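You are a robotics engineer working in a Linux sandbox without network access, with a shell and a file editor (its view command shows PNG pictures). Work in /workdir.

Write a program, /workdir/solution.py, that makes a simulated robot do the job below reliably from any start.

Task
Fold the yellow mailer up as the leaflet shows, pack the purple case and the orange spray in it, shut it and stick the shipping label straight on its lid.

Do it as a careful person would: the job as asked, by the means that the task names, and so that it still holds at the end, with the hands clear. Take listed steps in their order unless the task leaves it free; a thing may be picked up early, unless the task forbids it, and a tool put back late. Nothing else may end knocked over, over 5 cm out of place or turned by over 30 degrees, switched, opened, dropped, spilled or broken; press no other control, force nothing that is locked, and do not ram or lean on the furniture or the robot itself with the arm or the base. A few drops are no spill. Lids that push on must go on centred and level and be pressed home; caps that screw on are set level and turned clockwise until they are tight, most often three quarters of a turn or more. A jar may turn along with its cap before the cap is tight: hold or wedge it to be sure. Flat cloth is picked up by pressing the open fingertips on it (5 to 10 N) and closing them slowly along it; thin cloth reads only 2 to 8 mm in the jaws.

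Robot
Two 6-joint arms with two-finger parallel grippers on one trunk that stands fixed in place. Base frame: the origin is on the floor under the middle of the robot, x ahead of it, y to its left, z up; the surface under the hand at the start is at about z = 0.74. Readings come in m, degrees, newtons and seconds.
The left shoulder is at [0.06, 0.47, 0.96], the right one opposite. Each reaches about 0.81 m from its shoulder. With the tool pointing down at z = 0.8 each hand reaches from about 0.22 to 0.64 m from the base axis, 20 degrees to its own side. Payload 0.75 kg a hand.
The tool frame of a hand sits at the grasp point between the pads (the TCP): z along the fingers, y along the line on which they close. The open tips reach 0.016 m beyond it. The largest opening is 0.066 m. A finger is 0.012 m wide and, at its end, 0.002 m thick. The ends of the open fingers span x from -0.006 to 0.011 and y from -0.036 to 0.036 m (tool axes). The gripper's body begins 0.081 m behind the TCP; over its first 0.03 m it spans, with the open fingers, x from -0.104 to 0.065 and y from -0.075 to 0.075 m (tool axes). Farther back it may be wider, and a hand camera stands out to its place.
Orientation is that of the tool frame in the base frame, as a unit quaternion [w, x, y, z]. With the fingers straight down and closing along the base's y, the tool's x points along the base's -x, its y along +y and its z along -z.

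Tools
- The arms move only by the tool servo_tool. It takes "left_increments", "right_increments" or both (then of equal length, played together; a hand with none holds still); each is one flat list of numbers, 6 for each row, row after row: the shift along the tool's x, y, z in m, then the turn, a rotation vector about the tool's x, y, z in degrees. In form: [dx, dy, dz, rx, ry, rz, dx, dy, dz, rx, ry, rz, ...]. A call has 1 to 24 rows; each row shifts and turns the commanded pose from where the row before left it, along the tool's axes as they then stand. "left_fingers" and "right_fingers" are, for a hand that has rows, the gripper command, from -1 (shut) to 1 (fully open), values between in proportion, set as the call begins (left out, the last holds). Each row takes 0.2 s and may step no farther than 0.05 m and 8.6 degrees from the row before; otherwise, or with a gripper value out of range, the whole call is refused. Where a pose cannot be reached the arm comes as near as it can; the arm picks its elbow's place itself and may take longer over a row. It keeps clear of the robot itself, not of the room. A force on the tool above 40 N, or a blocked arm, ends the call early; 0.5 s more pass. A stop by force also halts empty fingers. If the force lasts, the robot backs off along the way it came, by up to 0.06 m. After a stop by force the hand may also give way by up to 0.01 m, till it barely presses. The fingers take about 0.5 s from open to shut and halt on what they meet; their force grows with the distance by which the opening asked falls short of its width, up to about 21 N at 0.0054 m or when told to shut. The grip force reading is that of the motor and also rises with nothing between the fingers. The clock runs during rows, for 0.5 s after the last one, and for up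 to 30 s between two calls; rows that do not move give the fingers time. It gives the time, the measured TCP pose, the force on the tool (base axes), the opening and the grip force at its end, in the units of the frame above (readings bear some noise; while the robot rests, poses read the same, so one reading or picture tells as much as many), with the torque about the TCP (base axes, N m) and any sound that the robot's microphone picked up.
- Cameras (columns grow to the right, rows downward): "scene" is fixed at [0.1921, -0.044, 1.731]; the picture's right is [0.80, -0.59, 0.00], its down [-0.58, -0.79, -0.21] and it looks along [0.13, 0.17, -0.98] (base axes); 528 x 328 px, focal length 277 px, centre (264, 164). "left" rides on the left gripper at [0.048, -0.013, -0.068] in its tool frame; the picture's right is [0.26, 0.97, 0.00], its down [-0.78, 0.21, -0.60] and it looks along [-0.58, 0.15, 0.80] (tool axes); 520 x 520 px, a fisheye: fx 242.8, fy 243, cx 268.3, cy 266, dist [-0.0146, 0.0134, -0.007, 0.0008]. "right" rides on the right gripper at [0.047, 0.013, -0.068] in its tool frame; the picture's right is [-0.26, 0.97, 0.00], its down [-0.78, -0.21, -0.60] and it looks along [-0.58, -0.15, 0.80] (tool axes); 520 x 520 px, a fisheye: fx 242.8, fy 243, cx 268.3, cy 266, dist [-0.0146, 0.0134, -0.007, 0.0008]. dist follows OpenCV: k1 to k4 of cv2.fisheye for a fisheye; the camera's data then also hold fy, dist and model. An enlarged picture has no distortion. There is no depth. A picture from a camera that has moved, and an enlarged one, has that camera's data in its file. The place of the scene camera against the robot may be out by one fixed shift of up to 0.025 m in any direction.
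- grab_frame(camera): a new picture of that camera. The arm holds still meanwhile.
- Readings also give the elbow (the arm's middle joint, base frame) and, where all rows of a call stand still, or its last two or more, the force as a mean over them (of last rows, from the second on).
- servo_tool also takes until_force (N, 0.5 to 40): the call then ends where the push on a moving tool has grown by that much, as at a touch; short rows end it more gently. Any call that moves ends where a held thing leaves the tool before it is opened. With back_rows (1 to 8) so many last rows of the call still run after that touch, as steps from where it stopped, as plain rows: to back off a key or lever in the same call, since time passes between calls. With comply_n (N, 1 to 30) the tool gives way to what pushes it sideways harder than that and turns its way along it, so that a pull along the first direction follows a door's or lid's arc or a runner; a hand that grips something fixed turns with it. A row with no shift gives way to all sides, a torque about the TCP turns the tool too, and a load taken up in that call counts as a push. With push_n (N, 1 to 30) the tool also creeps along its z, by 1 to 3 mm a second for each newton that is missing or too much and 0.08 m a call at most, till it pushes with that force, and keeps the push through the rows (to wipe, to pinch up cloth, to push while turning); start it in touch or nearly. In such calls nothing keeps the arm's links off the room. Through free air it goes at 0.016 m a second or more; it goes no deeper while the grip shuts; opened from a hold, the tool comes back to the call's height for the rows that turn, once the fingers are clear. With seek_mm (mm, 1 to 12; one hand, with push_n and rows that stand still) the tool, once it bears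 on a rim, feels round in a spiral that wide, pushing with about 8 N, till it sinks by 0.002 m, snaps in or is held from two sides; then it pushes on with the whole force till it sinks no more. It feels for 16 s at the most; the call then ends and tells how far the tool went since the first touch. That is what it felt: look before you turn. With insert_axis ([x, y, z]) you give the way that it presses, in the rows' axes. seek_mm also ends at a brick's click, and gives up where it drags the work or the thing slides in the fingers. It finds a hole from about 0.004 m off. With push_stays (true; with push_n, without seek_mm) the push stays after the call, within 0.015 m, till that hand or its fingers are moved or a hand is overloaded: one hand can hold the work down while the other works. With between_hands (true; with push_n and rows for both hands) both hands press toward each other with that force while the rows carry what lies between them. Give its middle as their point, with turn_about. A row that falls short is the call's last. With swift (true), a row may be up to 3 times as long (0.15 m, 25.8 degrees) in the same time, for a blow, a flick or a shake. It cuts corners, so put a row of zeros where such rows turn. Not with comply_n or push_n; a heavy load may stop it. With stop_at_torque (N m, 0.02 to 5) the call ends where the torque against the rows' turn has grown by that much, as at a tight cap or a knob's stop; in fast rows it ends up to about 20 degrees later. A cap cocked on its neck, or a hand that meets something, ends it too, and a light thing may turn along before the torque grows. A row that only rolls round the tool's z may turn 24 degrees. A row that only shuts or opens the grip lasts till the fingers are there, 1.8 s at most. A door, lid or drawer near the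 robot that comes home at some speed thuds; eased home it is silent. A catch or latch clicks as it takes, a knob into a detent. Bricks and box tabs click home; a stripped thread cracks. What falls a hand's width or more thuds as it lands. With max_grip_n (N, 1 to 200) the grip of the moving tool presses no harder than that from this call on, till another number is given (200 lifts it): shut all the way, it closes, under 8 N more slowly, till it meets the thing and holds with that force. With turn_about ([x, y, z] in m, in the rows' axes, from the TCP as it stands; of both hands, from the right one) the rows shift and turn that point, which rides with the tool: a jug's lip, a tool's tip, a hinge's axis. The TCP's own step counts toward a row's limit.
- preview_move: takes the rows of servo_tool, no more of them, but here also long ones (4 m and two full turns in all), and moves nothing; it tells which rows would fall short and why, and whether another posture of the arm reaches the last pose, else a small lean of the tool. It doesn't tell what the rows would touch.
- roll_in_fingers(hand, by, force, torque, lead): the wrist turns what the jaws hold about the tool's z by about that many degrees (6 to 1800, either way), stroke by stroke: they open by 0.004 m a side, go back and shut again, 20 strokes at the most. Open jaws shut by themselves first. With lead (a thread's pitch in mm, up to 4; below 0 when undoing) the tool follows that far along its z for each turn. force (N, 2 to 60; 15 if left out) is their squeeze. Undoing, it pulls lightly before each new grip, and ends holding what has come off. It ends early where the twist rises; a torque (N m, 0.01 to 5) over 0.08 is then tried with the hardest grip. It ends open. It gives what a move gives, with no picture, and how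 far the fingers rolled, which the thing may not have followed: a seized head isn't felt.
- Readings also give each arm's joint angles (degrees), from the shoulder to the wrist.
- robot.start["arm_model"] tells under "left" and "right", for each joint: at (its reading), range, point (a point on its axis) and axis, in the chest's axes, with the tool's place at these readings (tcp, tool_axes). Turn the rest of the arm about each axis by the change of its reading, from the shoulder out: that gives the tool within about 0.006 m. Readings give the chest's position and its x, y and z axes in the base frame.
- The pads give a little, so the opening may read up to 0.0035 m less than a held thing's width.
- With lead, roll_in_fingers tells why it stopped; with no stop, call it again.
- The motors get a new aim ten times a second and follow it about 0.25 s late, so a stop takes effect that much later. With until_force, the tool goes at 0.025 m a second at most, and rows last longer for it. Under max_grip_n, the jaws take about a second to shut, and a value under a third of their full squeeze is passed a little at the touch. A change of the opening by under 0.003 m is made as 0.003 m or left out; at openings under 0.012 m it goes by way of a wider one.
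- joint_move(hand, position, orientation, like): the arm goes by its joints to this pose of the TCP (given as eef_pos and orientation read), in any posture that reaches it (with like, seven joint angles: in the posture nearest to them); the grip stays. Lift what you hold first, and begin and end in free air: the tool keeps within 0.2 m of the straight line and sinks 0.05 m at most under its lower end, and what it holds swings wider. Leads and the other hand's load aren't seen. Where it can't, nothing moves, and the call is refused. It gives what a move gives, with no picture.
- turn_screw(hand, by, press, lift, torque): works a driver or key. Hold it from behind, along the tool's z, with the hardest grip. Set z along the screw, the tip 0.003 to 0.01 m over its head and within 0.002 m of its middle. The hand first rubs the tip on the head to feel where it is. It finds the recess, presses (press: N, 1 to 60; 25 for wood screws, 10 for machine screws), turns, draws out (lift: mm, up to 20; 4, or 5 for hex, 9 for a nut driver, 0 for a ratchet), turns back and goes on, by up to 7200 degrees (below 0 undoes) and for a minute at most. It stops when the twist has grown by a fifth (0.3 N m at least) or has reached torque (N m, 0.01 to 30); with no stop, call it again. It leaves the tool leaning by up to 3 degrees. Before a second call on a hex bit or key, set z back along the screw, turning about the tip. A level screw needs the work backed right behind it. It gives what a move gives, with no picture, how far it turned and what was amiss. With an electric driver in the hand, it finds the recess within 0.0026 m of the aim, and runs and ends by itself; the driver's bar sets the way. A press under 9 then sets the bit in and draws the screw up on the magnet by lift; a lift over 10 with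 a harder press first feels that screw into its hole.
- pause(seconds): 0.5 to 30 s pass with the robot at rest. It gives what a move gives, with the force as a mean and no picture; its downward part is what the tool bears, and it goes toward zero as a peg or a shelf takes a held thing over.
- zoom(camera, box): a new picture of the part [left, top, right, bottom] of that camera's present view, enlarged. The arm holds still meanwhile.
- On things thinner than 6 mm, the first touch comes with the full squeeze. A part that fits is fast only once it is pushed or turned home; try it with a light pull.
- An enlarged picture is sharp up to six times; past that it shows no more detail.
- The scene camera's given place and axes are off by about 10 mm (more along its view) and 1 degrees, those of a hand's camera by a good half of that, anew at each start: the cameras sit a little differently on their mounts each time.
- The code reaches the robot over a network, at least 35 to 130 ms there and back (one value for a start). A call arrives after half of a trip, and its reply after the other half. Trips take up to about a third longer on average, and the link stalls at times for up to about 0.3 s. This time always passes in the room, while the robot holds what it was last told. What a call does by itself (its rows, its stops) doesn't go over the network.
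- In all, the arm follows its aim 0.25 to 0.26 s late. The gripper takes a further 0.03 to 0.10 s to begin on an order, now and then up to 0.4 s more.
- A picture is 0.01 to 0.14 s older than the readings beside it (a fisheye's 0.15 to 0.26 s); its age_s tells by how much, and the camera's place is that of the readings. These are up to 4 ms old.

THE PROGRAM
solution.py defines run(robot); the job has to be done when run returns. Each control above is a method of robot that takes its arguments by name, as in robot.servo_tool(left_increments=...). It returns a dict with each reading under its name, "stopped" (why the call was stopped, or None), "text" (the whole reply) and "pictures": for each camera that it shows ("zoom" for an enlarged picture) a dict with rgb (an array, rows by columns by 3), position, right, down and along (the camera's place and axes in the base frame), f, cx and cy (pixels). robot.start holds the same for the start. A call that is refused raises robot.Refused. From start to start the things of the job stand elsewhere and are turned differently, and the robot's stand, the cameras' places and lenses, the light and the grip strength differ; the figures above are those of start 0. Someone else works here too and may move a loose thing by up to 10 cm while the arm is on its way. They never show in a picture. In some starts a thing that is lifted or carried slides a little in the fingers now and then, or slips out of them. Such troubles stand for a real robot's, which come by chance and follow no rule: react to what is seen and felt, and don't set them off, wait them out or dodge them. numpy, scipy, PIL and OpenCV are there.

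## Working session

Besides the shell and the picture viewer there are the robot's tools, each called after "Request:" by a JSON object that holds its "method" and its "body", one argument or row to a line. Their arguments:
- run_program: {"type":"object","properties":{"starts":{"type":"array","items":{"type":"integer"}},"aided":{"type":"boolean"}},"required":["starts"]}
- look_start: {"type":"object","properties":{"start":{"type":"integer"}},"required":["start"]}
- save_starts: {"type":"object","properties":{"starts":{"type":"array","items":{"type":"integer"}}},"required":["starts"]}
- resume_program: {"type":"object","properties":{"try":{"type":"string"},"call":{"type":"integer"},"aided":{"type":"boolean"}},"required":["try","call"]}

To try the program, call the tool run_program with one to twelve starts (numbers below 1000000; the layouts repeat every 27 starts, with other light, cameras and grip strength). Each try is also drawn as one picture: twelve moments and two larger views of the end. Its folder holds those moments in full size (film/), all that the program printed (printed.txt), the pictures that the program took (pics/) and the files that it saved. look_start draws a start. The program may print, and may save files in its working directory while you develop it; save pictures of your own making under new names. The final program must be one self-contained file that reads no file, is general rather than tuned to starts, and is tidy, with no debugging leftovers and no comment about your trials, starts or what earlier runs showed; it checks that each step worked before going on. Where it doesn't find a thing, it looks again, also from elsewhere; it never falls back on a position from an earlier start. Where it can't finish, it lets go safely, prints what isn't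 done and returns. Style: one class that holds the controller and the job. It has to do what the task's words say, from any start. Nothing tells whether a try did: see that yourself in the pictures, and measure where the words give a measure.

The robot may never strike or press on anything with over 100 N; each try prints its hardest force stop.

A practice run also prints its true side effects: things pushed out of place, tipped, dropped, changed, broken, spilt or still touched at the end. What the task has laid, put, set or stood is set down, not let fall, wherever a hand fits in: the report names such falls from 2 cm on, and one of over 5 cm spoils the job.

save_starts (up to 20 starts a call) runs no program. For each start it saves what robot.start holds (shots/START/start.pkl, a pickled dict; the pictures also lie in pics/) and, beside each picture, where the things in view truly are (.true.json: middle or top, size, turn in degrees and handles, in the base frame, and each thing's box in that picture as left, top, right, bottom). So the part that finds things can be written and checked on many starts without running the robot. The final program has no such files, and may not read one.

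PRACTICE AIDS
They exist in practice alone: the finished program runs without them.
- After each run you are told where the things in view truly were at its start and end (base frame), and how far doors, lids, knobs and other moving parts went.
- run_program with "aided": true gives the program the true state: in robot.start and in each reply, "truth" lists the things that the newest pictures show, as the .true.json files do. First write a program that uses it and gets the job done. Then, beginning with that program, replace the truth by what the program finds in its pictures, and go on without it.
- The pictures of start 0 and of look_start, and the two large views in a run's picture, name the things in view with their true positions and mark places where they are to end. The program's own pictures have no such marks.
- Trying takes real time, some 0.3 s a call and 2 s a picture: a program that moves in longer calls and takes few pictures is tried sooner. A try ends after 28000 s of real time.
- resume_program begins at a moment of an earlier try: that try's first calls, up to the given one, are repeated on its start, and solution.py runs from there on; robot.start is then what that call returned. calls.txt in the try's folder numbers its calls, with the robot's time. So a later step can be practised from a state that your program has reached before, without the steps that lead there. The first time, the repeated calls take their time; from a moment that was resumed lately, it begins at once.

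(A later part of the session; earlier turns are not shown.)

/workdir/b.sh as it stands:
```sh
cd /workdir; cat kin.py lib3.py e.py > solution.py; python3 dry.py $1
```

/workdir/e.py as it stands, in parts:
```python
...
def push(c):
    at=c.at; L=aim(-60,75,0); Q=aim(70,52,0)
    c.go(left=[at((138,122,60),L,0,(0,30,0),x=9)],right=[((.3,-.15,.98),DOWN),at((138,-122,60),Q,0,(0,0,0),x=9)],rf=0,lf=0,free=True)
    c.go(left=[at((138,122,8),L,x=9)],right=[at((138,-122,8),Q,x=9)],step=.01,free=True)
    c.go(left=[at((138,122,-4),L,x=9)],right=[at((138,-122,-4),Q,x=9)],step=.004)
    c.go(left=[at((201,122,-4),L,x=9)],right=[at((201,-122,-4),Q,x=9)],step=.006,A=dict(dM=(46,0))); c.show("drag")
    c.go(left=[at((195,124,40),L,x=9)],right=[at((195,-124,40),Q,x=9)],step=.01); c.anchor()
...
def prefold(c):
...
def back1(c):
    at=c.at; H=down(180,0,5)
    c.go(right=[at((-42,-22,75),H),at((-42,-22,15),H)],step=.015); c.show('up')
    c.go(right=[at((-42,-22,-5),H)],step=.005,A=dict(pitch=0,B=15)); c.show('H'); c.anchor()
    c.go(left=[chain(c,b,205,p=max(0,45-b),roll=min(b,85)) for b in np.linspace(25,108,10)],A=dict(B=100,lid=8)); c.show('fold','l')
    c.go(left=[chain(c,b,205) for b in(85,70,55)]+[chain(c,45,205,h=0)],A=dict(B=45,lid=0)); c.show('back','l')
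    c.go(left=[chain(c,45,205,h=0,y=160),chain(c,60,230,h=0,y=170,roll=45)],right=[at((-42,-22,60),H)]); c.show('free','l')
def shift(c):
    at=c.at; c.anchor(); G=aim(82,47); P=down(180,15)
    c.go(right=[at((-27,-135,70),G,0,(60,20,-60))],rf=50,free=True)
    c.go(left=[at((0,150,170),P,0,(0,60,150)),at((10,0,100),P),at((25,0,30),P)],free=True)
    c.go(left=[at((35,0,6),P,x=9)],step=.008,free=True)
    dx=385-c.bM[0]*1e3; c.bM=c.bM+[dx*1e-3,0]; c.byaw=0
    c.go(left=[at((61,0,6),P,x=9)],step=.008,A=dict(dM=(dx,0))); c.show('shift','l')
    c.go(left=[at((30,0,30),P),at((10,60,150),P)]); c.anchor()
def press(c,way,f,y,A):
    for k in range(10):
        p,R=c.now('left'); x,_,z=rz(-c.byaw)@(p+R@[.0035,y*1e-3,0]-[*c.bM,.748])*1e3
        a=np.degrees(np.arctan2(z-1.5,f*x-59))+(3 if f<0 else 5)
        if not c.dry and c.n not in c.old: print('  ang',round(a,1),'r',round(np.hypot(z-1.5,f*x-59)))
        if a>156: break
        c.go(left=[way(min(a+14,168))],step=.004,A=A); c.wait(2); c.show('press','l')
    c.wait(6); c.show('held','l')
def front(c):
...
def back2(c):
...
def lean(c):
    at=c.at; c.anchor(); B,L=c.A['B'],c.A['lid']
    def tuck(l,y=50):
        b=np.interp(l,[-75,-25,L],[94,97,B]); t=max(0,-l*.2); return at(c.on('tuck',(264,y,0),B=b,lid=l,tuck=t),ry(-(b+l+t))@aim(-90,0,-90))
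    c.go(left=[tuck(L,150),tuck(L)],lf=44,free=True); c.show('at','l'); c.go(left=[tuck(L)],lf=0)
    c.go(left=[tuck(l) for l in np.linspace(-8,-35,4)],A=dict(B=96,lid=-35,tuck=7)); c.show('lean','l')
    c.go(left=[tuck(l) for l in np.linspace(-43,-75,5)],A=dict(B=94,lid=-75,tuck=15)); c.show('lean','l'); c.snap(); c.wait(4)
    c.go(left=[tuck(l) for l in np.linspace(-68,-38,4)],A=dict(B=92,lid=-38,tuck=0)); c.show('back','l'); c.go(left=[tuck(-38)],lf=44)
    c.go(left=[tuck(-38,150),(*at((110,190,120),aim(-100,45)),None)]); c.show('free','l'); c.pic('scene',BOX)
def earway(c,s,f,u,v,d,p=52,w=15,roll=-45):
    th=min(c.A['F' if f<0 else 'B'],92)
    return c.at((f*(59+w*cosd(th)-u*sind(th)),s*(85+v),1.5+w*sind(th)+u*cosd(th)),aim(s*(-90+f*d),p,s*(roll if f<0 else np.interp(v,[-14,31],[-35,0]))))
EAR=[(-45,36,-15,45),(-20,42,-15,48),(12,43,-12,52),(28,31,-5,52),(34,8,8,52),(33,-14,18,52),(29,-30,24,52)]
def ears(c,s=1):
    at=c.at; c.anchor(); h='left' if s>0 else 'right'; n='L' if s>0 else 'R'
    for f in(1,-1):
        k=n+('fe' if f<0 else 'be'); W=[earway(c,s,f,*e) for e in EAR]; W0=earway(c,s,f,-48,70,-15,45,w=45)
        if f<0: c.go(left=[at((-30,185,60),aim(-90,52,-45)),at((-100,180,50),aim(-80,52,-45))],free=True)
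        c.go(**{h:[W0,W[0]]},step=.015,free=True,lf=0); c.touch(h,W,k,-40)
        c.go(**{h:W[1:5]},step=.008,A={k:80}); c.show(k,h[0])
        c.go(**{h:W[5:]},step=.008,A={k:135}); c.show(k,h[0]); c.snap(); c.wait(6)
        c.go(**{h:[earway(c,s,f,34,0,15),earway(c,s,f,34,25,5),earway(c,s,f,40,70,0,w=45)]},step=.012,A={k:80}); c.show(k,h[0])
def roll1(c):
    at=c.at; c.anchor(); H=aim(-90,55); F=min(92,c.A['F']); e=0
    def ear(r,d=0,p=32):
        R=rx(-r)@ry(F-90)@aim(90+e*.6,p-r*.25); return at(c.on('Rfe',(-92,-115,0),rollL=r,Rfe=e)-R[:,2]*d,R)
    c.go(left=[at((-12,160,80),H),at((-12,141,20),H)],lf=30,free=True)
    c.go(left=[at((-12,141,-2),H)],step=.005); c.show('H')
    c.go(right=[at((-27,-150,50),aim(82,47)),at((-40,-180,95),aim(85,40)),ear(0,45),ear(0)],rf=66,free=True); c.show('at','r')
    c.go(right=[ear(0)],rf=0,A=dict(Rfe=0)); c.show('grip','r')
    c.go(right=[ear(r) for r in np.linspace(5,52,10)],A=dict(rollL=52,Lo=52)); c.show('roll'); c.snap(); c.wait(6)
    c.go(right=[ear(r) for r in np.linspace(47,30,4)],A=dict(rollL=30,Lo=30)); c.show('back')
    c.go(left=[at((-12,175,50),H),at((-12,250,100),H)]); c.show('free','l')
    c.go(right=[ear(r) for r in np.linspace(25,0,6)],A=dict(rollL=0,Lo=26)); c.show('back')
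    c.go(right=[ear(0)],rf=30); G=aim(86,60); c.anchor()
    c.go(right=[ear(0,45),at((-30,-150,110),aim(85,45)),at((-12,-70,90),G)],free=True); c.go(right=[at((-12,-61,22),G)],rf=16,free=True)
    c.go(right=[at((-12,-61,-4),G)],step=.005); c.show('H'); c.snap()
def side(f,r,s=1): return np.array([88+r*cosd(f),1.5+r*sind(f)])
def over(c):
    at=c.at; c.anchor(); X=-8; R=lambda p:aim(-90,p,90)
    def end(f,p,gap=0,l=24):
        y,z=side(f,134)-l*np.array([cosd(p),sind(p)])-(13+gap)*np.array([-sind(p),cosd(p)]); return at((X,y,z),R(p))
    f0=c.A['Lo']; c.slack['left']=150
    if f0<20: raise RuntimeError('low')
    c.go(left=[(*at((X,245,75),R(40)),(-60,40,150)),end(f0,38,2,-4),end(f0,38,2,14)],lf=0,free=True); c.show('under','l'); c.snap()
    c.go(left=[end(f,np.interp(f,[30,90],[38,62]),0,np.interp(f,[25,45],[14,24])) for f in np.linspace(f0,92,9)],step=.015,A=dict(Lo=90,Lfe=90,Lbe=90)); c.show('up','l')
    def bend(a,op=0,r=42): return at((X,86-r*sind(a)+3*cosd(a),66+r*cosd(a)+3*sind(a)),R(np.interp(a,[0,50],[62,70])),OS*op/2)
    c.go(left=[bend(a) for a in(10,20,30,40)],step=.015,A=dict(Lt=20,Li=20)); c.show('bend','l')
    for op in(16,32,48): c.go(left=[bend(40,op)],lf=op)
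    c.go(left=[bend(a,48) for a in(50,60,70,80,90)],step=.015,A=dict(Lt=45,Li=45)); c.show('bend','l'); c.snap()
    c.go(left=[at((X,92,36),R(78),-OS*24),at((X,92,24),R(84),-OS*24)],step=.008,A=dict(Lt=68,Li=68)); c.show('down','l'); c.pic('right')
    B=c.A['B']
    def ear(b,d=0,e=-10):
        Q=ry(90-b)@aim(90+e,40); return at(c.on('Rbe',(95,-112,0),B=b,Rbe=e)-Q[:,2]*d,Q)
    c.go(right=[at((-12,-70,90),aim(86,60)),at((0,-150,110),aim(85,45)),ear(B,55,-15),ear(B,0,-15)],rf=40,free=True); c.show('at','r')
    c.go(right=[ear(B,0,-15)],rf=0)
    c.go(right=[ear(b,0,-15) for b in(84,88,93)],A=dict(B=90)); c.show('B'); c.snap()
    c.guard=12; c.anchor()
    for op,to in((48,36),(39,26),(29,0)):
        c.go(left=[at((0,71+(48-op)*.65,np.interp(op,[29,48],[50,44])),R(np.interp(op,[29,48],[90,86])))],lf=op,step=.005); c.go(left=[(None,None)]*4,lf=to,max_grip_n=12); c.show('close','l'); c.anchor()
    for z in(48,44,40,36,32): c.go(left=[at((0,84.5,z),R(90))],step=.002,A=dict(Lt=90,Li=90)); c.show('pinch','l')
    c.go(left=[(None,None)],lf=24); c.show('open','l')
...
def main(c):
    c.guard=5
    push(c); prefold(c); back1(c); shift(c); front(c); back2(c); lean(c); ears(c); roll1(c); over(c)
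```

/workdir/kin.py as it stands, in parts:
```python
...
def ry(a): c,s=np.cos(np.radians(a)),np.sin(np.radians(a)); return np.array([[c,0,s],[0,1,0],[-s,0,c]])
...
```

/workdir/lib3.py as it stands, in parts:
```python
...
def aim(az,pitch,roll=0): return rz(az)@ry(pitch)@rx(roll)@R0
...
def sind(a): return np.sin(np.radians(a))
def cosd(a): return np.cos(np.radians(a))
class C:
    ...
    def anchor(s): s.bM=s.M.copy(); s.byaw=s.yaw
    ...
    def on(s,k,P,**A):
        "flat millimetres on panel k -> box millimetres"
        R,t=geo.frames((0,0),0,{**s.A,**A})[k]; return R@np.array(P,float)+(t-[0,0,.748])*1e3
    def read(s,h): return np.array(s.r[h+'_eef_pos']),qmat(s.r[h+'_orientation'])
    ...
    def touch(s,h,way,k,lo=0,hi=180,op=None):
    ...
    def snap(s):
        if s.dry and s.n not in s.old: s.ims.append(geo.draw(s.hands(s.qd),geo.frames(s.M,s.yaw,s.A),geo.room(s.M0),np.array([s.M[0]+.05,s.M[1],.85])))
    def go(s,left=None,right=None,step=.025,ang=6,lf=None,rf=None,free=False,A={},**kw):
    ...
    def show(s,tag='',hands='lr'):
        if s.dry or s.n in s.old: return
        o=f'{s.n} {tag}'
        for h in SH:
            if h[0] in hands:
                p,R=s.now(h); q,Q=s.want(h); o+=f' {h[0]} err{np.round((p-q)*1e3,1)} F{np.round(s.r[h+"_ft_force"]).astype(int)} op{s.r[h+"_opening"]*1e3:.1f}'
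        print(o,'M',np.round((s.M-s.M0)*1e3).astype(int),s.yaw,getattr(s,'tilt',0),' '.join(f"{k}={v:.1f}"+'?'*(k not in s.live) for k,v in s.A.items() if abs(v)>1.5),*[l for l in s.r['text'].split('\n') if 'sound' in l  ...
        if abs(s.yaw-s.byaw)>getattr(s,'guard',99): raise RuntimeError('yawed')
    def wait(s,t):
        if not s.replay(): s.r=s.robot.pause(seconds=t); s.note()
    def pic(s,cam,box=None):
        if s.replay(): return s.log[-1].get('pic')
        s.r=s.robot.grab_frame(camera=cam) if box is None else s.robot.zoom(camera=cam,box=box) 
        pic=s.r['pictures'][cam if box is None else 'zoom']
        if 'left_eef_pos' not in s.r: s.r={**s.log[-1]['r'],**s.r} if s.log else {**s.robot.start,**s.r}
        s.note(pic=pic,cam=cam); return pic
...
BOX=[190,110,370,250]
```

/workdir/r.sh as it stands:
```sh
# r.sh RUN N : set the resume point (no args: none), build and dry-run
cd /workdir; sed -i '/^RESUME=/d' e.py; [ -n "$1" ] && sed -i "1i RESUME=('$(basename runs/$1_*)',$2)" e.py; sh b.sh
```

```bash
cd /workdir
python3 - <<'E'
s=open('e.py').read()
a=s.index("def earway("); b=s.index("def roll1(")
s=s[:a]+'''def earway(c,s,f,u,v,w=22,op=26,p=32):
    "the pad of the pushing finger: u inward from the wall, v outward from the ear's crease"
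    R=aim(s*(-90+f*5),p,s*f*RS*20); return c.at((f*(59-u),s*(85+v),w),R,op/2*np.sign(R[0,1]*-f))
RS=1
EAR=[(-48,36),(-20,42),(8,42),(19,28),(20,10),(20,-6),(25,-16),(26,-36)]
def ears(c,s=1):
    at=c.at; c.anchor(); h='left' if s>0 else 'right'; n='L' if s>0 else 'R'
    for f in(1,-1):
        k=n+('fe' if f<0 else 'be'); W=[earway(c,s,f,*e) for e in EAR]; W0=earway(c,s,f,-48,75,40)
        c.go(**{h:[(*W0,None),W[0]]},step=.015,free=True,lf=26); c.touch(h,W,k,-40)
        c.go(**{h:W[1:5]},step=.008,A={k:80}); c.show(k,h[0])
        c.go(**{h:W[5:]},step=.008,A={k:148}); c.show(k,h[0]); c.snap(); c.wait(8)
        c.go(**{h:[W[-2],earway(c,s,f,24,15),earway(c,s,f,24,75,40)]},step=.012,A={k:88}); c.show(k,h[0])
'''+s[b:]
a=s.index("def over("); 
s=s[:a]+'''def over(c):
    at=c.at; c.anchor(); X=0; R=lambda p:ry(-12)@aim(-90,p,90)
    def end(f,p,gap=0,l=24):
        y,z=side(f,134)-l*np.array([cosd(p),sind(p)])-(13+gap)*np.array([-sind(p),cosd(p)]); return at((X,y,z),R(p))
    f0=c.A['Lo']; c.slack['left']=150
    if f0<20: raise RuntimeError('low')
    c.go(left=[(*at((X,245,75),R(40)),(-60,40,150)),end(f0,38,2,-4),end(f0,38,2,14)],lf=0,free=True); c.show('under','l')
    c.go(left=[end(f,np.interp(f,[30,90],[38,62]),0,np.interp(f,[25,45],[14,24])) for f in np.linspace(f0,92,9)],step=.015,A=dict(Lo=90,Lfe=90,Lbe=90)); c.show('up','l'); c.snap()
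    def bend(a,op=0): r=np.interp(a,[0,90],[38,42]); return at((X,86-r*sind(a)+3*cosd(a),66+r*cosd(a)+3*sind(a)),R(np.interp(a,[0,50],[62,70])),op/2)
    c.go(left=[bend(a) for a in(10,20,30,40)],step=.015,A=dict(Lt=20,Li=20)); c.show('bend','l')
    for op in(16,32,48): c.go(left=[bend(40,op)],lf=op)
    c.go(left=[bend(a,48) for a in(50,60,70,80,90)],step=.015,A=dict(Lt=60,Li=30)); c.show('bend','l'); c.snap()
    c.go(left=[at((X,92,40),R(78),-24),at((X,92,28),R(84),-24)],step=.008,A=dict(Lt=75,Li=60)); c.show('down','l')
    for op,to,y,z in((48,36,73,24),(39,26,78,20),(29,0,84,16)):
        c.go(left=[at((X,y,z),R(np.interp(op,[29,48],[90,86])))],lf=op,step=.005); c.go(left=[(None,None)],lf=to); c.show('close','l')
    c.go(left=[at((X,84.5,10),R(90))],step=.002,A=dict(Lt=90,Li=90)); c.show('pinch','l'); c.snap()
    c.go(left=[(None,None)],lf=24); c.show('open','l')
def main(c):
    c.guard=5
    push(c); prefold(c); back1(c); shift(c); front(c); back2(c); ears(c); roll1(c); over(c)
'''
s=s.replace('''        if a>156: break
        c.go(left=[way(min(a+14,168))]''','''        if a>159: break
        c.go(left=[way(a+(14 if k==0 else 17 if f<0 else 22))]''').replace("for k in range(10):\n        p,R=c.now","for k in range(8):\n        p,R=c.now").replace("c.wait(6); c.show('held','l')","c.wait(10); c.show('held','l')")
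open('e.py','w').write(s)
E
sh r.sh 043 33 | grep -v '[0-9]\]} | $' | cut -c1-230
```

```text
34 J {'l': [-57, 42, 81, 20, 49, -149]} | l.f/F=-1 r.f/board=-16 r.f/table=-8 r.f/Ro=-1 r.f/Rt=-1 r.f/Ri=-0 r.body/feeder=4 l.cam/r mount=2
43 J {'l': [-12, 61, 65, -99, 68, 76], 'r': [44, 39, 111, 103, 27, -131]} | r.f/board=-16 r.f/Rt=-1 r.f/Ri=-1 r.f/table=-8 l.f/lid=1 l.f/Lw=3 l.f/tuck=3 l.cam/Lw=1
44 J {'l': [-15, 56, 60, -81, 98, 53]} | l.f/lid=-1 l.f/tuck=-1
45 J {'l': [-27, 37, 90, -55, 65, 29]} | l.f/Lw=1 l.cam/Lw=2
46 J {'l': [-36, 38, 90, -34, 48, 2]} | l.f/B=-1
49 J {'l': [-37, 40, 92, -36, 44, 4]} | l.f/floor=4
52 J {'l': [-18, 56, 66, -62, 90, 37]} | l.cam/Lw=3
53 J {'l': [-1, 36, 89, -72, 85, 86]} dql=13 | 
54 J {'l': [-10, 46, 96, -82, 56, 155]} | l.cam/spray=-7 l.f/Lbe=6
   touch Lbe - -4(99,140) 22(95,139) 44(84,118) 76(84,109) 118(85,107) 180(92,97) 180(106,117)
55 J {'l': [-15, 39, 112, -93, 52, 166]} | l.f/Lbe=2 l.f/B=5
56 J {'l': [-22, 40, 110, -98, 49, 164]} | l.f/B=-1 l.f/Lbe=-1 l.f/Lw=-1 l.mount/Lw=5 l.body/Lw=-1 l.f/lid=-1 l.rail/Lw=-1
59 J {'l': [-18, 30, 142, -101, 56, 152]} | l.f/Lfe=6
   touch Lfe - -4(99,140) 22(95,139) 44(84,118) 76(84,109) 118(85,107) 180(92,97) 180(106,117)
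60 J {'l': [-19, 34, 127, -94, 55, 138]} | l.f/Lfe=2 l.cam/case=1 l.f/F=5
61 J {'l': [-26, 36, 122, -98, 52, 134]} | l.f/Lfe=-1 l.f/F=-1
65 J {'l': [-19, 30, 123, -72, 35, 131]} | l.f/Lo=-1 l.f/board=-5 l.f/Lt=-1 l.f/table=3 l.f/Li=3
67 J {'r': [43, 37, 113, 112, 44, -143]} | r.f/Rfe=-1
68 J {'r': [60, 44, 45, 11, 76, -27]} dqr=18 | l.rail/Lw=-0 r.cam/Ri=4 l.rail/lid=-0
70 J {'r': [52, 27, 91, 36, 40, -57]} dqr=15 | 
72 J {'r': [43, 37, 113, 112, 44, -143]} dqr=17 | 
74 J {'r': [50, 36, 81, 27, 42, -50]} dqr=18 | r.rail/Rw=5
75 J {'r': [51, 44, 81, 31, 35, -55]} | r.rail/Rw=-1
76 J {'r': [51, 47, 80, 34, 33, -58]} | r.f/floor=-1 r.f/board=-7 r.f/table=1 r.f/Rfe=6 r.rail/Rfe=4
78 J {'l': [-33, 12, 119, -41, 27, 170]} | l.f/Li=-1
84 J {'l': [-39, 21, 115, -23, 23, 160]} | l.f/Lo=-0 l.f/Lt=3 l.cam/Lw=5 l.f/Lbe=6
85 J {'l': [-45, 27, 108, 5, 32, 129]} | l.f/Lfe=4 l.rail/r mount=3
87 J {'l': [-45, 28, 107, 8, 33, 127]} | l.f/Lfe=4 l.f/Lbe=4 l.f/Lo=1
89 J {'l': [-45, 29, 107, 10, 34, 125]} | l.f/Lfe=4 l.f/Lbe=4 l.f/Lo=1
91 J {'l': [-46, 30, 107, 12, 35, 123]} | l.f/Lfe=-1 l.f/Lbe=-1 l.f/Lo=-1 l.f/Lt=-0
92 J {'l': [-46, 30, 107, 13, 35, 122]} | l.f/floor=6
```

View /workdir/tmp/a.png

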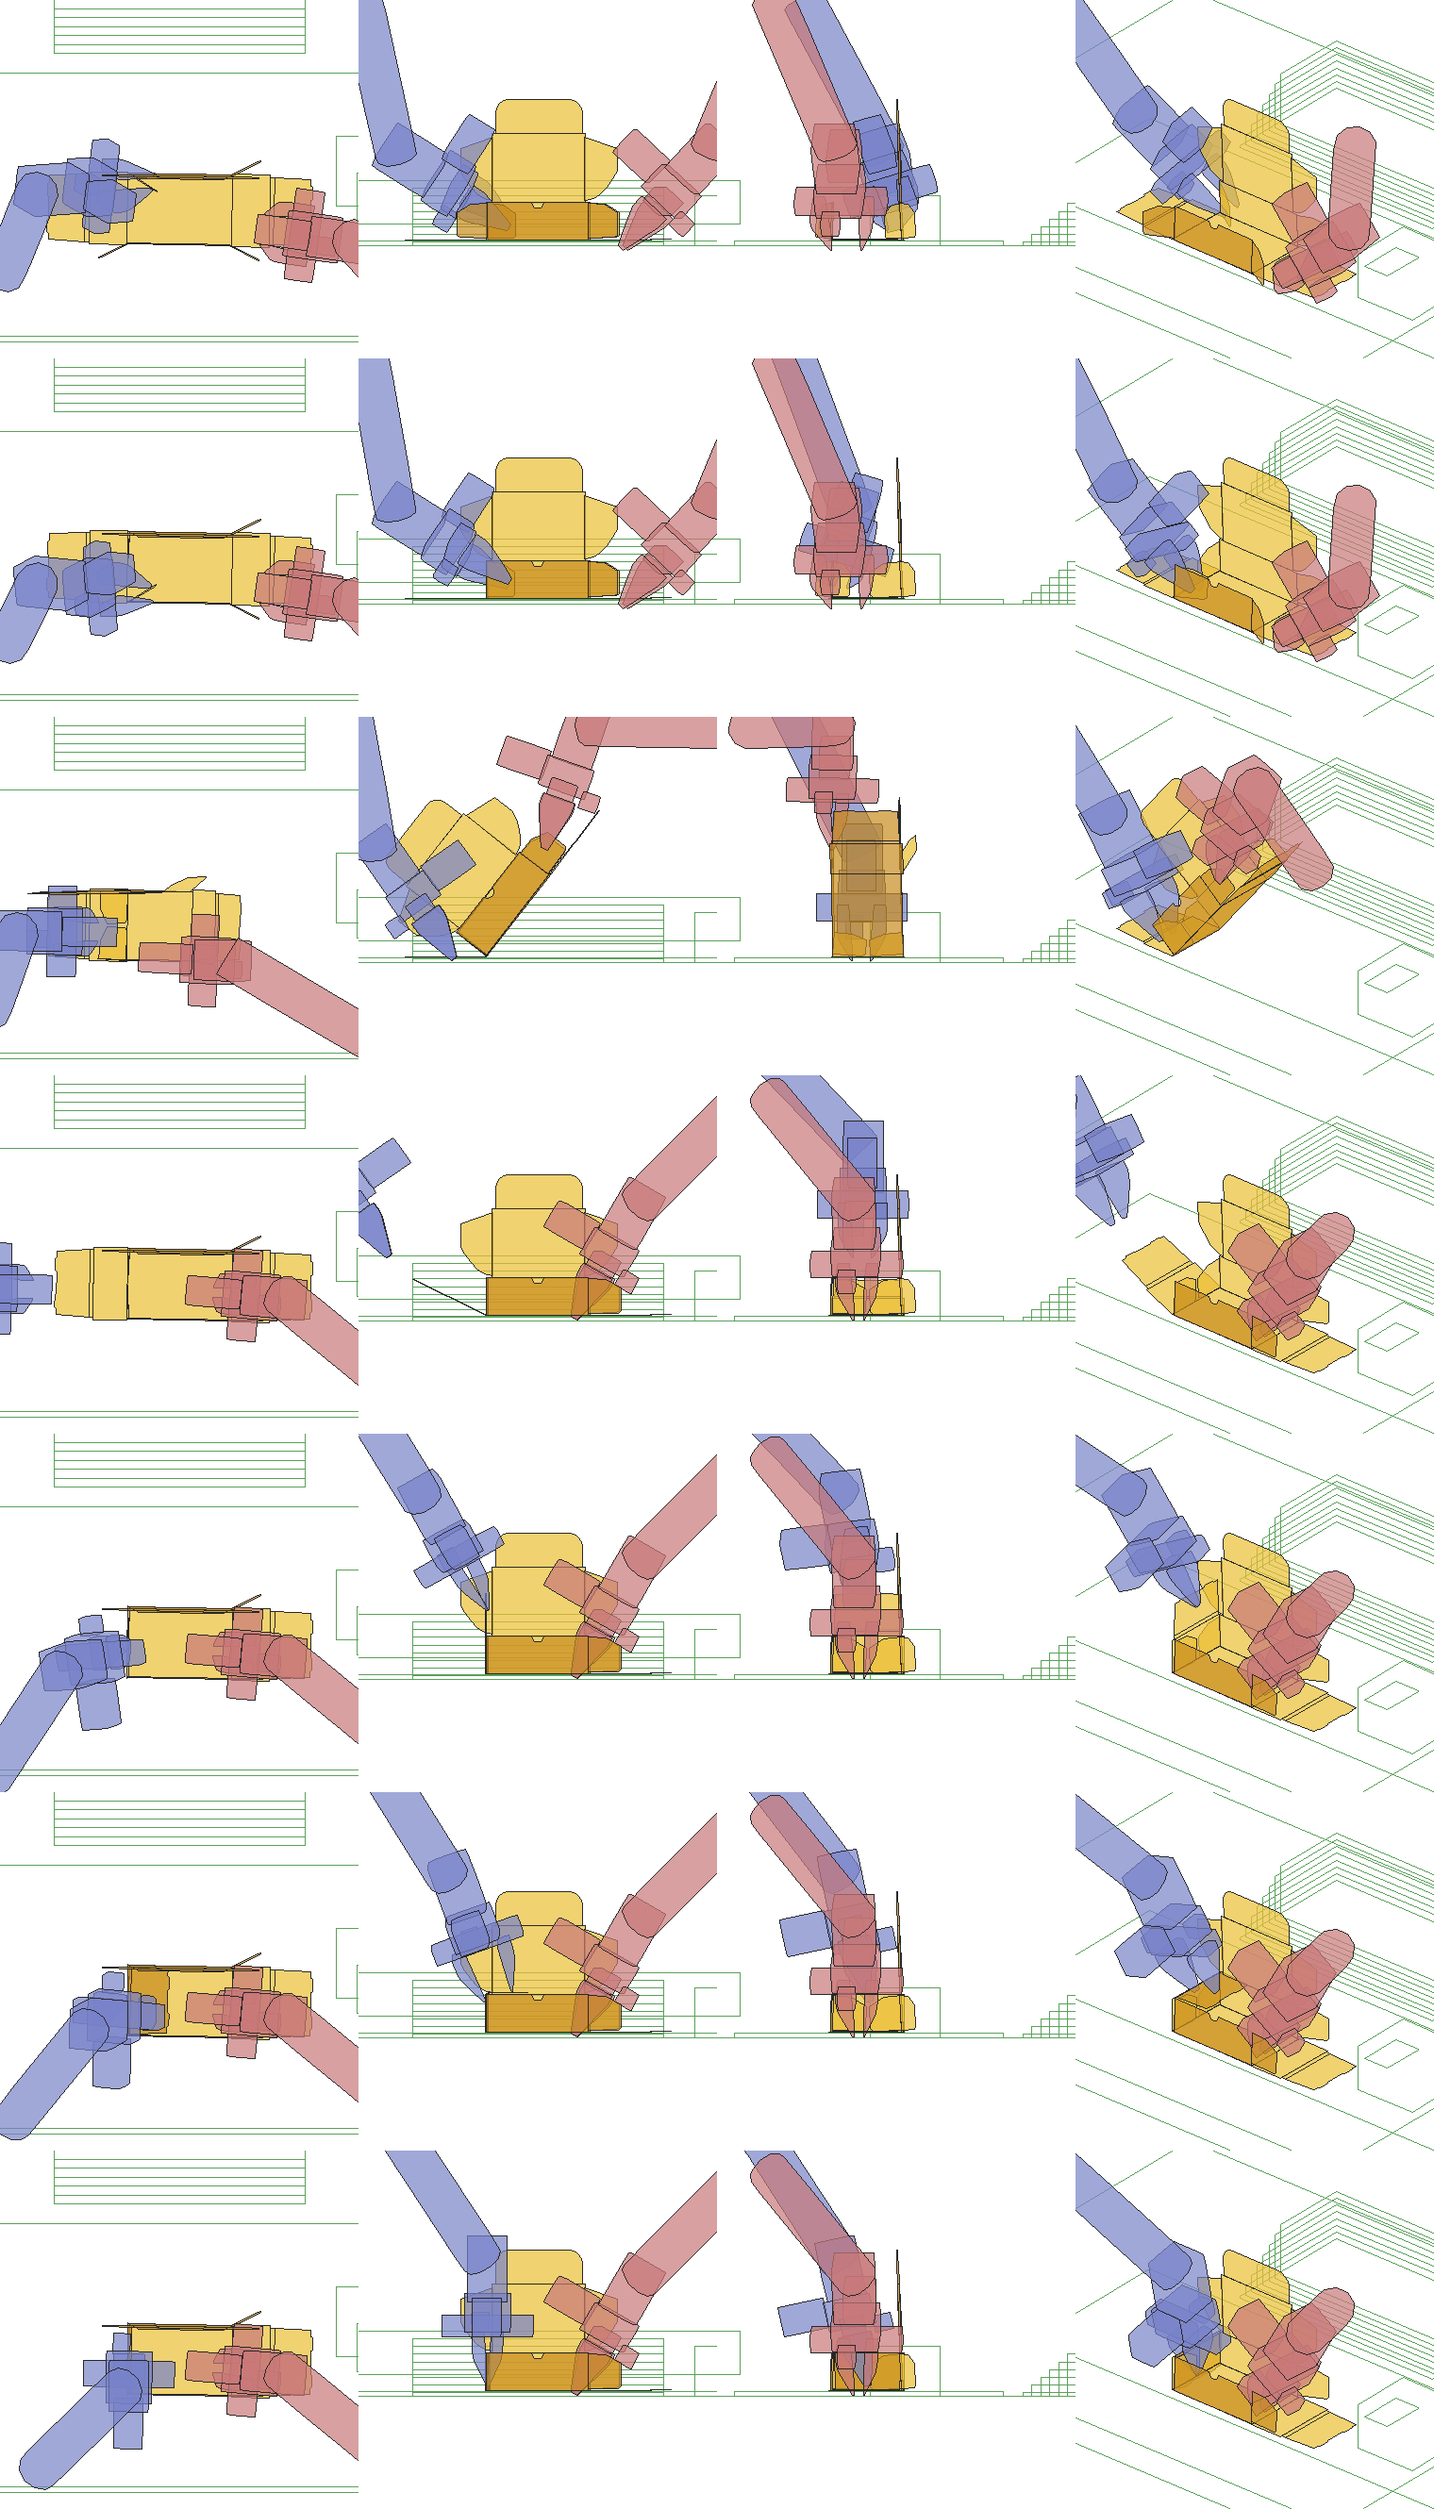

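```bash
cd /workdir; python3 - <<'E'
import re
s=open('e.py').read()
s=s.replace(" c.snap();","").replace("; c.snap()","").replace("; c.pic('scene',BOX)","")
a=s.index("def earway("); b=s.index("def roll1(")
s=s[:a]+'''def earway(c,s,f,u,v,d,p=52,w=15,roll=-45):
    th=min(c.A['F' if f<0 else 'B'],92)
    return c.at((f*(59+w*cosd(th)-u*sind(th)),s*(85+v),1.5+w*sind(th)+u*cosd(th)),aim(s*(-90+f*d),p,s*(roll if f<0 else np.interp(v,[-14,31],[-35,0]))))
EAR=[(-45,36,-15,45),(-20,42,-15,48),(12,43,-12,52),(28,31,-5,52),(34,8,8,52),(33,-14,18,52),(29,-30,24,52)]
def fork(c,s,f,u,v,w=22,op=26,p=45):
    "the pad of the pushing finger: u inward from the wall, v outward from the ear's crease"
    R=aim(s*(-90+f*3),p); return c.at((f*(59-u),s*(85+v),w),R,op/2*np.sign(R[0,1]*-f))
FORK=[(-48,36),(-20,42),(8,42),(19,28),(20,18),(20,-6),(25,-16),(26,-36)]
def ears(c,s=1):
    at=c.at; c.anchor(); h='left' if s>0 else 'right'; n='L' if s>0 else 'R'
    f=1; k=n+'be'; W=[earway(c,s,f,*e) for e in EAR]; W0=earway(c,s,f,-48,70,-15,45,w=45)
    c.go(**{h:[W0,W[0]]},step=.015,free=True,lf=0); c.touch(h,W,k,-40)
    c.go(**{h:W[1:5]},step=.008,A={k:80}); c.show(k,h[0])
    c.go(**{h:W[5:]},step=.008,A={k:135}); c.show(k,h[0]); c.wait(8)
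    c.go(**{h:[earway(c,s,f,34,0,15),earway(c,s,f,34,25,5),earway(c,s,f,40,70,0,w=45)]},step=.012,A={k:80}); c.show(k,h[0])
    f=-1; k=n+'fe'; W=[fork(c,s,f,*e) for e in FORK]
    c.go(**{h:[at((-30,175,70),aim(-90,50,-20)),fork(c,s,f,-48,80,60),fork(c,s,f,-48,60,30),W[0]]},step=.02,free=True,lf=26); c.touch(h,W,k,-40)
    c.go(**{h:W[1:5]},step=.008,A={k:80}); c.show(k,h[0])
    c.go(**{h:W[5:]},step=.008,A={k:148}); c.show(k,h[0]); c.wait(8)
    c.go(**{h:[W[-2],fork(c,s,f,24,15),fork(c,s,f,24,60,50)]},step=.012,A={k:88}); c.show(k,h[0])
'''+s[b:]
s=s.replace("back2(c); ears(c)","back2(c); lean(c); ears(c)").replace("X=0; R=lambda p:ry(-12)@aim(-90,p,90)","X=-4; R=lambda p:aim(-90,p,90)")
s=s.replace('''    for op,to,y,z in(''','''    B=c.A['B']; e=c.A['Rbe']
    def ear(b,d=0):
        Q=ry(90-b)@aim(90+e,40); return at(c.on('Rbe',(95,-112,0),B=b,Rbe=e)-Q[:,2]*d,Q)
    c.go(right=[at((-12,-70,90),aim(86,60)),at((0,-150,110),aim(85,45)),ear(B,55),ear(B)],rf=40,free=True); c.show('at','r')
    c.go(right=[ear(B)],rf=0); c.show('grip','r')
    c.go(right=[ear(b) for b in np.linspace(B,93,4)],A=dict(B=90)); c.show('B')
    for op,to,y,z in(''')
open('e.py','w').write(s)
E
sh r.sh 043 33 | grep -v '[0-9]\]} | $' | cut -c1-200 | tail -32
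```

```text
34 J {'l': [-57, 42, 81, 20, 49, -149]} | l.f/F=-1 r.f/board=-16 r.f/table=-8 r.f/Ro=-1 r.f/Rt=-1 r.f/Ri=-0 r.body/feeder=4 l.cam/r mount=2
43 J {'l': [-12, 61, 65, -99, 68, 76], 'r': [44, 39, 111, 103, 27, -131]} | r.f/board=-16 r.f/Rt=-1 r.f/Ri=-1 r.f/table=-8 l.f/lid=1 l.f/Lw=3 l.f/tuck=3 l.cam/Lw=1
44 J {'l': [-15, 56, 60, -81, 98, 53]} | l.f/lid=-1 l.f/tuck=-1
45 J {'l': [-27, 37, 90, -55, 65, 29]} | l.f/Lw=1 l.cam/Lw=2
46 J {'l': [-36, 38, 90, -34, 48, 2]} | l.f/B=-1
49 J {'l': [-37, 40, 92, -36, 44, 4]} | l.f/floor=4
52 J {'l': [-18, 56, 66, -62, 90, 37]} | l.cam/Lw=3
53 J {'l': [-1, 36, 89, -72, 85, 86]} dql=13 | 
54 J {'l': [-16, 31, 109, -105, 79, 143]} | l.cam/Lw=3
55 J {'l': [-16, 31, 109, -105, 79, 143]} | l.f/tuck=-1
   touch Lbe - -10(104,137) 26(104,139) 50(77,125) 86(78,119) 122(77,120) 144(76,123)
63 J {'l': [-24, 31, 115, -76, 32, 103]} | l.f/Lbe=-1
   touch Lfe - -8(101,140) 22(105,135) 42(108,130) 60(84,110) 122(84,106) 180(80,89) 180(80,109)
69 J {'l': [-31, 30, 122, -89, 38, 139]} | l.f/Lfe=-1 l.f/F=-1
72 J {'l': [-19, 26, 123, -67, 36, 126]} dql=13 | 
73 J {'l': [-19, 30, 123, -72, 35, 131]} | l.f/Lo=-1 l.f/board=-5 l.f/Lt=-1 l.f/table=3 l.f/Li=3
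75 J {'r': [43, 37, 113, 112, 44, -143]} | r.f/Rfe=-1
76 J {'r': [60, 44, 45, 11, 76, -27]} dqr=18 | r.cam/Ri=4
78 J {'r': [52, 27, 91, 36, 40, -57]} dqr=15 | 
80 J {'r': [43, 37, 113, 112, 44, -143]} dqr=17 | 
82 J {'r': [50, 36, 81, 27, 42, -50]} dqr=18 | 
84 J {'r': [51, 47, 80, 34, 33, -58]} | r.f/floor=-1 r.f/board=-7 r.f/table=1 r.f/Rfe=6 r.rail/Rw=3 r.rail/Rfe=4
85 J {'l': [0, 29, 126, -75, 56, 170]} | l.f/Li=6
86 J {'l': [-30, 16, 112, -39, 42, 170]} | l.f/Li=-1
92 J {'l': [-36, 24, 108, -28, 39, 163]} | l.f/Lo=-0 l.f/Lt=4 l.f/Lfe=4
93 J {'l': [-41, 31, 100, -9, 45, 143]} | l.f/Lbe=5 l.rail/r mount=4
94 J {'r': [43, 40, 98, 121, 18, -133]} dqr=19 | r.f/F=-1 r.f/Rfe=-1 r.f/Rbe=-1
97 J {'l': [-41, 32, 100, -7, 46, 141]} | l.f/Li=-1
98 J {'l': [-41, 32, 100, -7, 46, 141]} | l.f/Lfe=4 l.f/Lbe=5 l.f/Lo=1
100 J {'l': [-42, 32, 99, -5, 47, 140]} | l.f/Lfe=4 l.f/Lbe=5 l.f/Lo=1
102 J {'l': [-42, 33, 99, -3, 48, 138]} | l.f/Lfe=-1 l.f/Lbe=-1 l.f/Lo=-1 l.f/Lt=0
```

```bash
cd /workdir; python3 - <<'E'
s=open('e.py').read()
s=s.replace("B=c.A['B']; e=c.A['Rbe']","B=c.A['B']; e=c.A['Rbe']*.7").replace("Q=ry(90-b)@aim(90+e,40)","Q=ry(90-b)@aim(90+e*.5,40)")
s=s.replace("c.go(right=[at((-12,-70,90),aim(86,60)),at((0,-150,110),aim(85,45)),ear(B,55),ear(B)],rf=40,free=True)","c.go(right=[at((-12,-70,90),aim(86,60)),at((0,-150,110),aim(85,45))],free=True); c.go(right=[ear(B,55),ear(B)],rf=40,free=True)")
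open('e.py','w').write(s)
E
sh r.sh 043 33 | grep -v '[0-9]\]} | $' | cut -c1-200 | tail -8
```

```text
92 J {'l': [-36, 24, 108, -28, 39, 163]} | l.f/Lo=-0 l.f/Lt=4 l.f/Lfe=4
93 J {'l': [-41, 31, 100, -9, 45, 143]} | l.f/Lbe=5 l.rail/r mount=4
94 J {'r': [39, 24, 106, 68, 35, -97]} dqr=13 | 
95 J {'r': [38, 43, 92, 87, 32, -114]} | r.f/Rbe=-1
98 J {'l': [-41, 32, 100, -7, 46, 141]} | l.f/Li=-1
99 J {'l': [-41, 32, 100, -7, 46, 141]} | l.f/Lfe=4 l.f/Lbe=5 l.f/Lo=1
101 J {'l': [-42, 32, 99, -5, 47, 140]} | l.f/Lfe=4 l.f/Lbe=5 l.f/Lo=1
103 J {'l': [-42, 33, 99, -3, 48, 138]} | l.f/Lfe=-1 l.f/Lbe=-1 l.f/Lo=-1 l.f/Lt=0
```

Request:
{"method": "resume_program", "body": {
  "try": "043_start0",
  "call": 33,
  "aided": true
}}

```text
start 0: the program ran to its end; ended at 229 s after 45 calls; force stops 0; side effects: order box right side is still touched; picture: runs/049_start0/film.png
truly, at the start (base frame, m): yellow mailer middle [0.3, 0.076, 0.749], turned -90.0 degrees; purple case middle [0.306, 0.376, 0.759], turned -174.0 degrees; yellow mailer inside top [0.304, 0.076, 0.751], turned -90.0 degrees; orange spray middle [0.539, 0.348, 0.765], turned -96.0 degrees; shipping label middle [0.41, -0.236, 0.823], turned -90.0 degrees; yellow mailer right back ear middle [0.389, -0.035, 0.749], turned to 0.0 degrees (shut 90.0, open 0.0); yellow mailer right outer wall middle [0.3, -0.044, 0.749], turned to 0.0 degrees (shut 90.0, open 0.0); yellow mailer right wall top middle [0.3, -0.079, 0.749], turned to -0.0 degrees (shut 90.0, open 0.0); yellow mailer right inner wall middle [0.3, -0.113, 0.749], turned to -0.0 degrees (shut 90.0, open 0.0); yellow mailer back wall middle [0.391, 0.076, 0.749], turned to -0.0 degrees (shut 90.0, open 0.0); packing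 board middle [0.392, 0.076, 0.744], turned -90.0 degrees; yellow mailer right lid wing middle [0.48, -0.024, 0.749], turned to 0.0 degrees (shut 90.0, open 0.0); yellow mailer right front ear middle [0.211, -0.035, 0.749], turned to -0.0 degrees (shut 90.0, open 0.0); yellow mailer lid middle [0.479, 0.076, 0.749], turned to 0.0 degrees (shut 90.0, open 0.0); yellow mailer front wall middle [0.21, 0.076, 0.749], turned to 0.0 degrees (shut 90.0, open 0.0); label feeder middle [0.453, -0.236, 0.785], turned -90.0 degrees
truly, at the end (base frame, m): yellow mailer middle [0.371, 0.09, 0.75], turned -81.0 degrees; purple case middle [0.306, 0.376, 0.759], turned -174.0 degrees; yellow mailer inside top [0.375, 0.091, 0.751], turned -81.0 degrees; orange spray middle [0.54, 0.349, 0.765], turned -96.0 degrees; shipping label middle [0.411, -0.236, 0.823], turned -90.0 degrees; yellow mailer right wall top middle [0.394, -0.063, 0.749], turned to 1.6 degrees (shut 90.0, open 0.0); yellow mailer right outer wall middle [0.389, -0.028, 0.749], turned to 0.0 degrees (shut 90.0, open 0.0); yellow mailer right front ear middle [0.308, -0.025, 0.778], turned to -43.2 degrees (shut 90.0, open 0.0); yellow mailer right inner wall middle [0.399, -0.097, 0.75], turned to -0.0 degrees (shut 90.0, open 0.0); yellow mailer left back ear middle [0.396, 0.201, 0.779], turned to 39.1 degrees (shut 90.0, open 0.0); yellow mailer left lid wing middle [0.437, 0.202, 0.865], turned to 0.2 degrees (shut 90.0, open 0.0); yellow mailer left wall top middle [0.347, 0.244, 0.75], turned to 1.1 degrees (shut 90.0, open 0.0); yellow mailer left inner wall middle [0.342, 0.277, 0.751], turned to 1.2 degrees (shut 90.0, open 0.0); yellow mailer left outer wall middle [0.353, 0.209, 0.75], turned to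 -0.4 degrees (shut 90.0, open 0.0); yellow mailer right back ear middle [0.461, -0.002, 0.78], turned to -40.6 degrees (shut 90.0, open 0.0); packing board middle [0.393, 0.076, 0.744], turned -90.0 degrees
truly, parts that move: yellow mailer right back ear turns from 90 (shut) to 0 (open) degrees: 0 at the start, -72.5 to 0 on the way, -40.6 at the end; yellow mailer right outer wall turns from 90 (shut) to 0 (open) degrees: 0 at the start, -0.5 to 1.1 on the way, 0 at the end; yellow mailer right wall top turns from 90 (shut) to 0 (open) degrees: -0 at the start, -0 to 1.9 on the way, 1.6 at the end; yellow mailer right inner wall turns from 90 (shut) to 0 (open) degrees: -0 at the start, -0 to -0 on the way, -0 at the end; yellow mailer back wall turns from 90 (shut) to 0 (open) degrees: -0 at the start, -0 to 160.6 on the way, 92.5 at the end; yellow mailer right lid wing turns from 90 (shut) to 0 (open) degrees: 0 at the start, -0.1 to 0 on the way, -0.1 at the end; yellow mailer right front ear turns from 90 (shut) to 0 (open) degrees: -0 at the start, -76.6 to -0 on the way, -43.2 at the end; yellow mailer lid turns from 90 (shut) to 0 (open) degrees: 0 at the start, -56.5 to 5.1 on the way, -25.6 at the end
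r 54
50 press l err[ 6.4 -1.2  7.8] F[ 6  0 10] op0.0 M [93 17] 0.0 0 Lbe=-13.0 Rbe=-13.0 B=142.4 F=96.9 Rfe=-43.6 Lfe=-43.6?
  ang 141.9 r 54
52 press l err[10.1 -2.1 12.4] F[ 8 -1 13] op0.0 M [93 17] 0.0 0 Lbe=-25.6 Rbe=-25.6 B=147.5 F=96.9 Rfe=-43.6 Lfe=-43.6?
  ang 147.0 r 51
54 press l err[11.  -2.7 14.7] F[ 6  1 16] op0.0 M [93 17] 0.0 0 Lbe=-33.3 Rbe=-33.3 B=149.8 F=96.8 Rfe=-43.6 Lfe=-43.6?
  ang 149.6 r 50
56 press l err[10.9 -2.7 15. ] F[ 2  3 17] op0.0 M [93 17] 0.0 0 Lbe=-42.4 Rbe=-42.4 lid=-4.8 B=152.0 F=96.8 Rfe=-43.6 Lfe=-43.6?
  ang 151.9 r 50
58 press l err[10.4 -2.6 15.5] F[ 5  2 17] op0.0 M [93 17] 0.0 0 Lbe=-50.8 Rbe=-50.8 lid=-9.0 B=154.1 F=96.8 Rfe=-43.6 Lfe=-43.6?
  ang 154.1 r 50
60 press l err[ 9.8 -2.7 15.3] F[ 4  2 16] op0.0 M [93 17] 0.0 0 Lbe=-58.1 Rbe=-58.1 lid=-6.9 B=156.6 F=82.4 Rfe=-43.6 Lfe=-43.6?
  ang 156.9 r 50
62 press l err[ 9.  -2.7 15.2] F[ 4  3 17] op0.0 M [93 17] 0.0 0 Lbe=-69.7 Rbe=-69.7 lid=-12.6 B=159.8 F=82.0 Rfe=-43.6 Lfe=-43.6?
  ang 160.4 r 49
63 held l err[ 9.1 -2.6 14.6] F[ 2  4 17] op0.0 M [93 18] 0.0 0 Lbe=-72.5 Rbe=-72.5 lid=-13.9 B=160.6 F=82.0 Rfe=-43.4 Lfe=-43.6?
64 back l err[-1.2 -1.  -0.1] F[-15   5   4] op0.0 M [92 18] 0.0 0 Lbe=-40.9 Rbe=-41.0 B=98.9 F=82.0 Rfe=-43.3 Lfe=-43.6?
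65 free l err[-0.4 -2.7  2.2] F[14 -1 -4] op0.0 M [92 18] 0.0 0 Lbe=-40.9 Rbe=-41.0 B=98.7 F=82.0 Rfe=-43.3 Lfe=-43.6?
66 at l err[-1.7 -0.  -1.5] F[-9  2  4] op44.2 M [92 18] 0.0 0 Lbe=-40.9? Rbe=-41.0 B=98.6 F=82.0 Rfe=-43.3 Lfe=-43.6?
68 lean l err[-1.1 -0.1  6.2] F[-11   0   7] op2.0 M [92 19] 0.0 0 Lbe=-40.9? Rbe=-41.0 lid=-10.1 B=80.8 F=82.2 Rfe=-43.3 tuck=-2.7 Lfe=-43.6?
69 lean l err[ 5.6  0.8 11.3] F[-10   2   9] op2.0 M [92 19] 1.0 0 Lbe=-40.6 Rbe=-40.7 lid=-56.5 B=82.0 Rt=1.9 F=82.2 Rfe=-43.3 tuck=6.6 Lfe=-43.6?
71 back l err[ 1.9 -1.1  3.8] F[13 -2 -8] op2.0 M [92 19] 1.0 0 Lbe=-40.6? Rbe=-40.7 lid=-25.5 B=87.7 Rt=1.9 F=82.4 Rfe=-43.2 tuck=3.1 Lfe=-43.6?
73 free l err[-0.1 -2.8  2.2] F[ 1  1 -5] op43.6 M [92 19] 1.0 0 Lbe=-40.5 Rbe=-40.6 lid=-25.6? B=87.7 Rt=1.9 F=82.4 Rfe=-43.2 Lfe=-43.6?
75 Lbe l err[8.7 6.  3.5] F[13  2 -6] op0.0 M [80 19] 5.0 1 Lbe=33.3 Rbe=-40.6 lid=-25.6? B=99.8 Rt=1.7 Lo=-4.4 Lt=1.8 F=83.0 Rfe=-43.2 Lfe=-43.6?
76 Lbe l err[20.4 30.4 -1.9] F[-3 31 12] op0.0 M [87 16] 3.0 0 Lbe=69.9 Rbe=-40.6 lid=-25.6? B=92.5 Rt=1.7 F=83.6 Rfe=-43.2 Lfe=-43.6?
78 Lbe l err[ 0.6 -2.3  3.1] F[ 9 -4 -7] op0.0 M [71 14] 9.0 0 Lbe=39.1 Rbe=-40.6 lid=-25.6? B=92.4 Rt=1.6 F=84.1 Rfe=-43.2 Lfe=-43.6?
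ERR yawed
```

```bash
cd /workdir; head -14 runs/049_start0/printed.txt | cut -c1-170; ls runs/049_start0/film runs/049_start0/pics | tail -40 | tr '\n' ' '; tail -8 runs/049_start0/calls.txt | cut -c1-150
```

```text
35 press l err[-0.8 -1.5  6.2] F[-12  13  13] op66.0 M [89 10] -1.0 0 B=36.7 F=146.5 Rfe=-22.1 Lfe=-22.1
  ang 152.3 r 53
37 press l err[-0.  -1.6 10.6] F[-16  17  18] op66.0 M [90 10] -1.0 0 B=36.8 F=153.5 Rfe=-44.4 Lfe=-44.4
  ang 158.6 r 55
39 press l err[ 1.5 -1.8 10.1] F[-12  14  17] op66.0 M [90 10] -1.0 0 B=36.8 F=161.9 Rfe=-74.8 Lfe=-74.8
  ang 165.6 r 55
40 held l err[ 2.7 -2.4 10.1] F[-9 11 17] op66.0 M [91  9] -1.0 0 B=36.8 F=162.2 Rfe=-76.6 Lfe=-76.6
41 back l err[ 2.9 -0.9  0.1] F[  6 -14  -4] op65.3 M [91 10] -1.0 0 B=36.8 F=97.1 Rfe=-43.6 Lfe=-43.6
42 free l err[ 1.7  1.  -3.6] F[-1  1 -6] op65.3 M [91 10] -1.0 0 B=36.8 F=97.1 Rfe=-43.6 Lfe=-43.6
45 H l err[4.2 4.1 1.2] F[-15   6   6] op0.0 r err[ 3.7  6.9 16.5] F[-11 -13  21] op50.2 M [93 15] -1.0 0 B=36.9 F=96.9 Rfe=-43.6 Lfe=-43.6?
46 fold l err[ 0.8 -1.7  2.4] F[20 -5 -6] op0.0 M [94 16] -1.0 0 lid=3.5 B=77.9 F=96.9 Rfe=-43.6 Lfe=-43.6?
47 fold l err[ 1.8 -1.1  4.2] F[13 -5 -4] op0.0 M [93 17] 0.0 0 lid=5.1 B=121.8 F=96.9 Rfe=-43.6 Lfe=-43.6?
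48 fold l err[ 7.3 -1.4  8.6] F[ 7 -1 10] op0.0 M [93 17] 0.0 0 Lbe=-4.7 Rbe=-5.3 B=139.2 F=96.9 Rfe=-43.6 Lfe=-43.6?
  ang 138.4 r 54
runs/049_start0/film: 00_98s.png 01_104s.png 02_122s.png 03_131s.png 04_141s.png 05_150s.png 06_168s.png 07_182s.png 08_191s.png 09_203s.png 10_229s.png 11_229s.png 71 203.2 s servo_tool
72 204.2 s servo_tool
73 207.6 s servo_tool
74 210.2 s servo_tool
75 214.2 s servo_tool
76 216.5 s servo_tool
77 225.1 s pause
78 228.6 s servo_toolls: cannot access 'runs/049_start0/pics': No such file or directory
```

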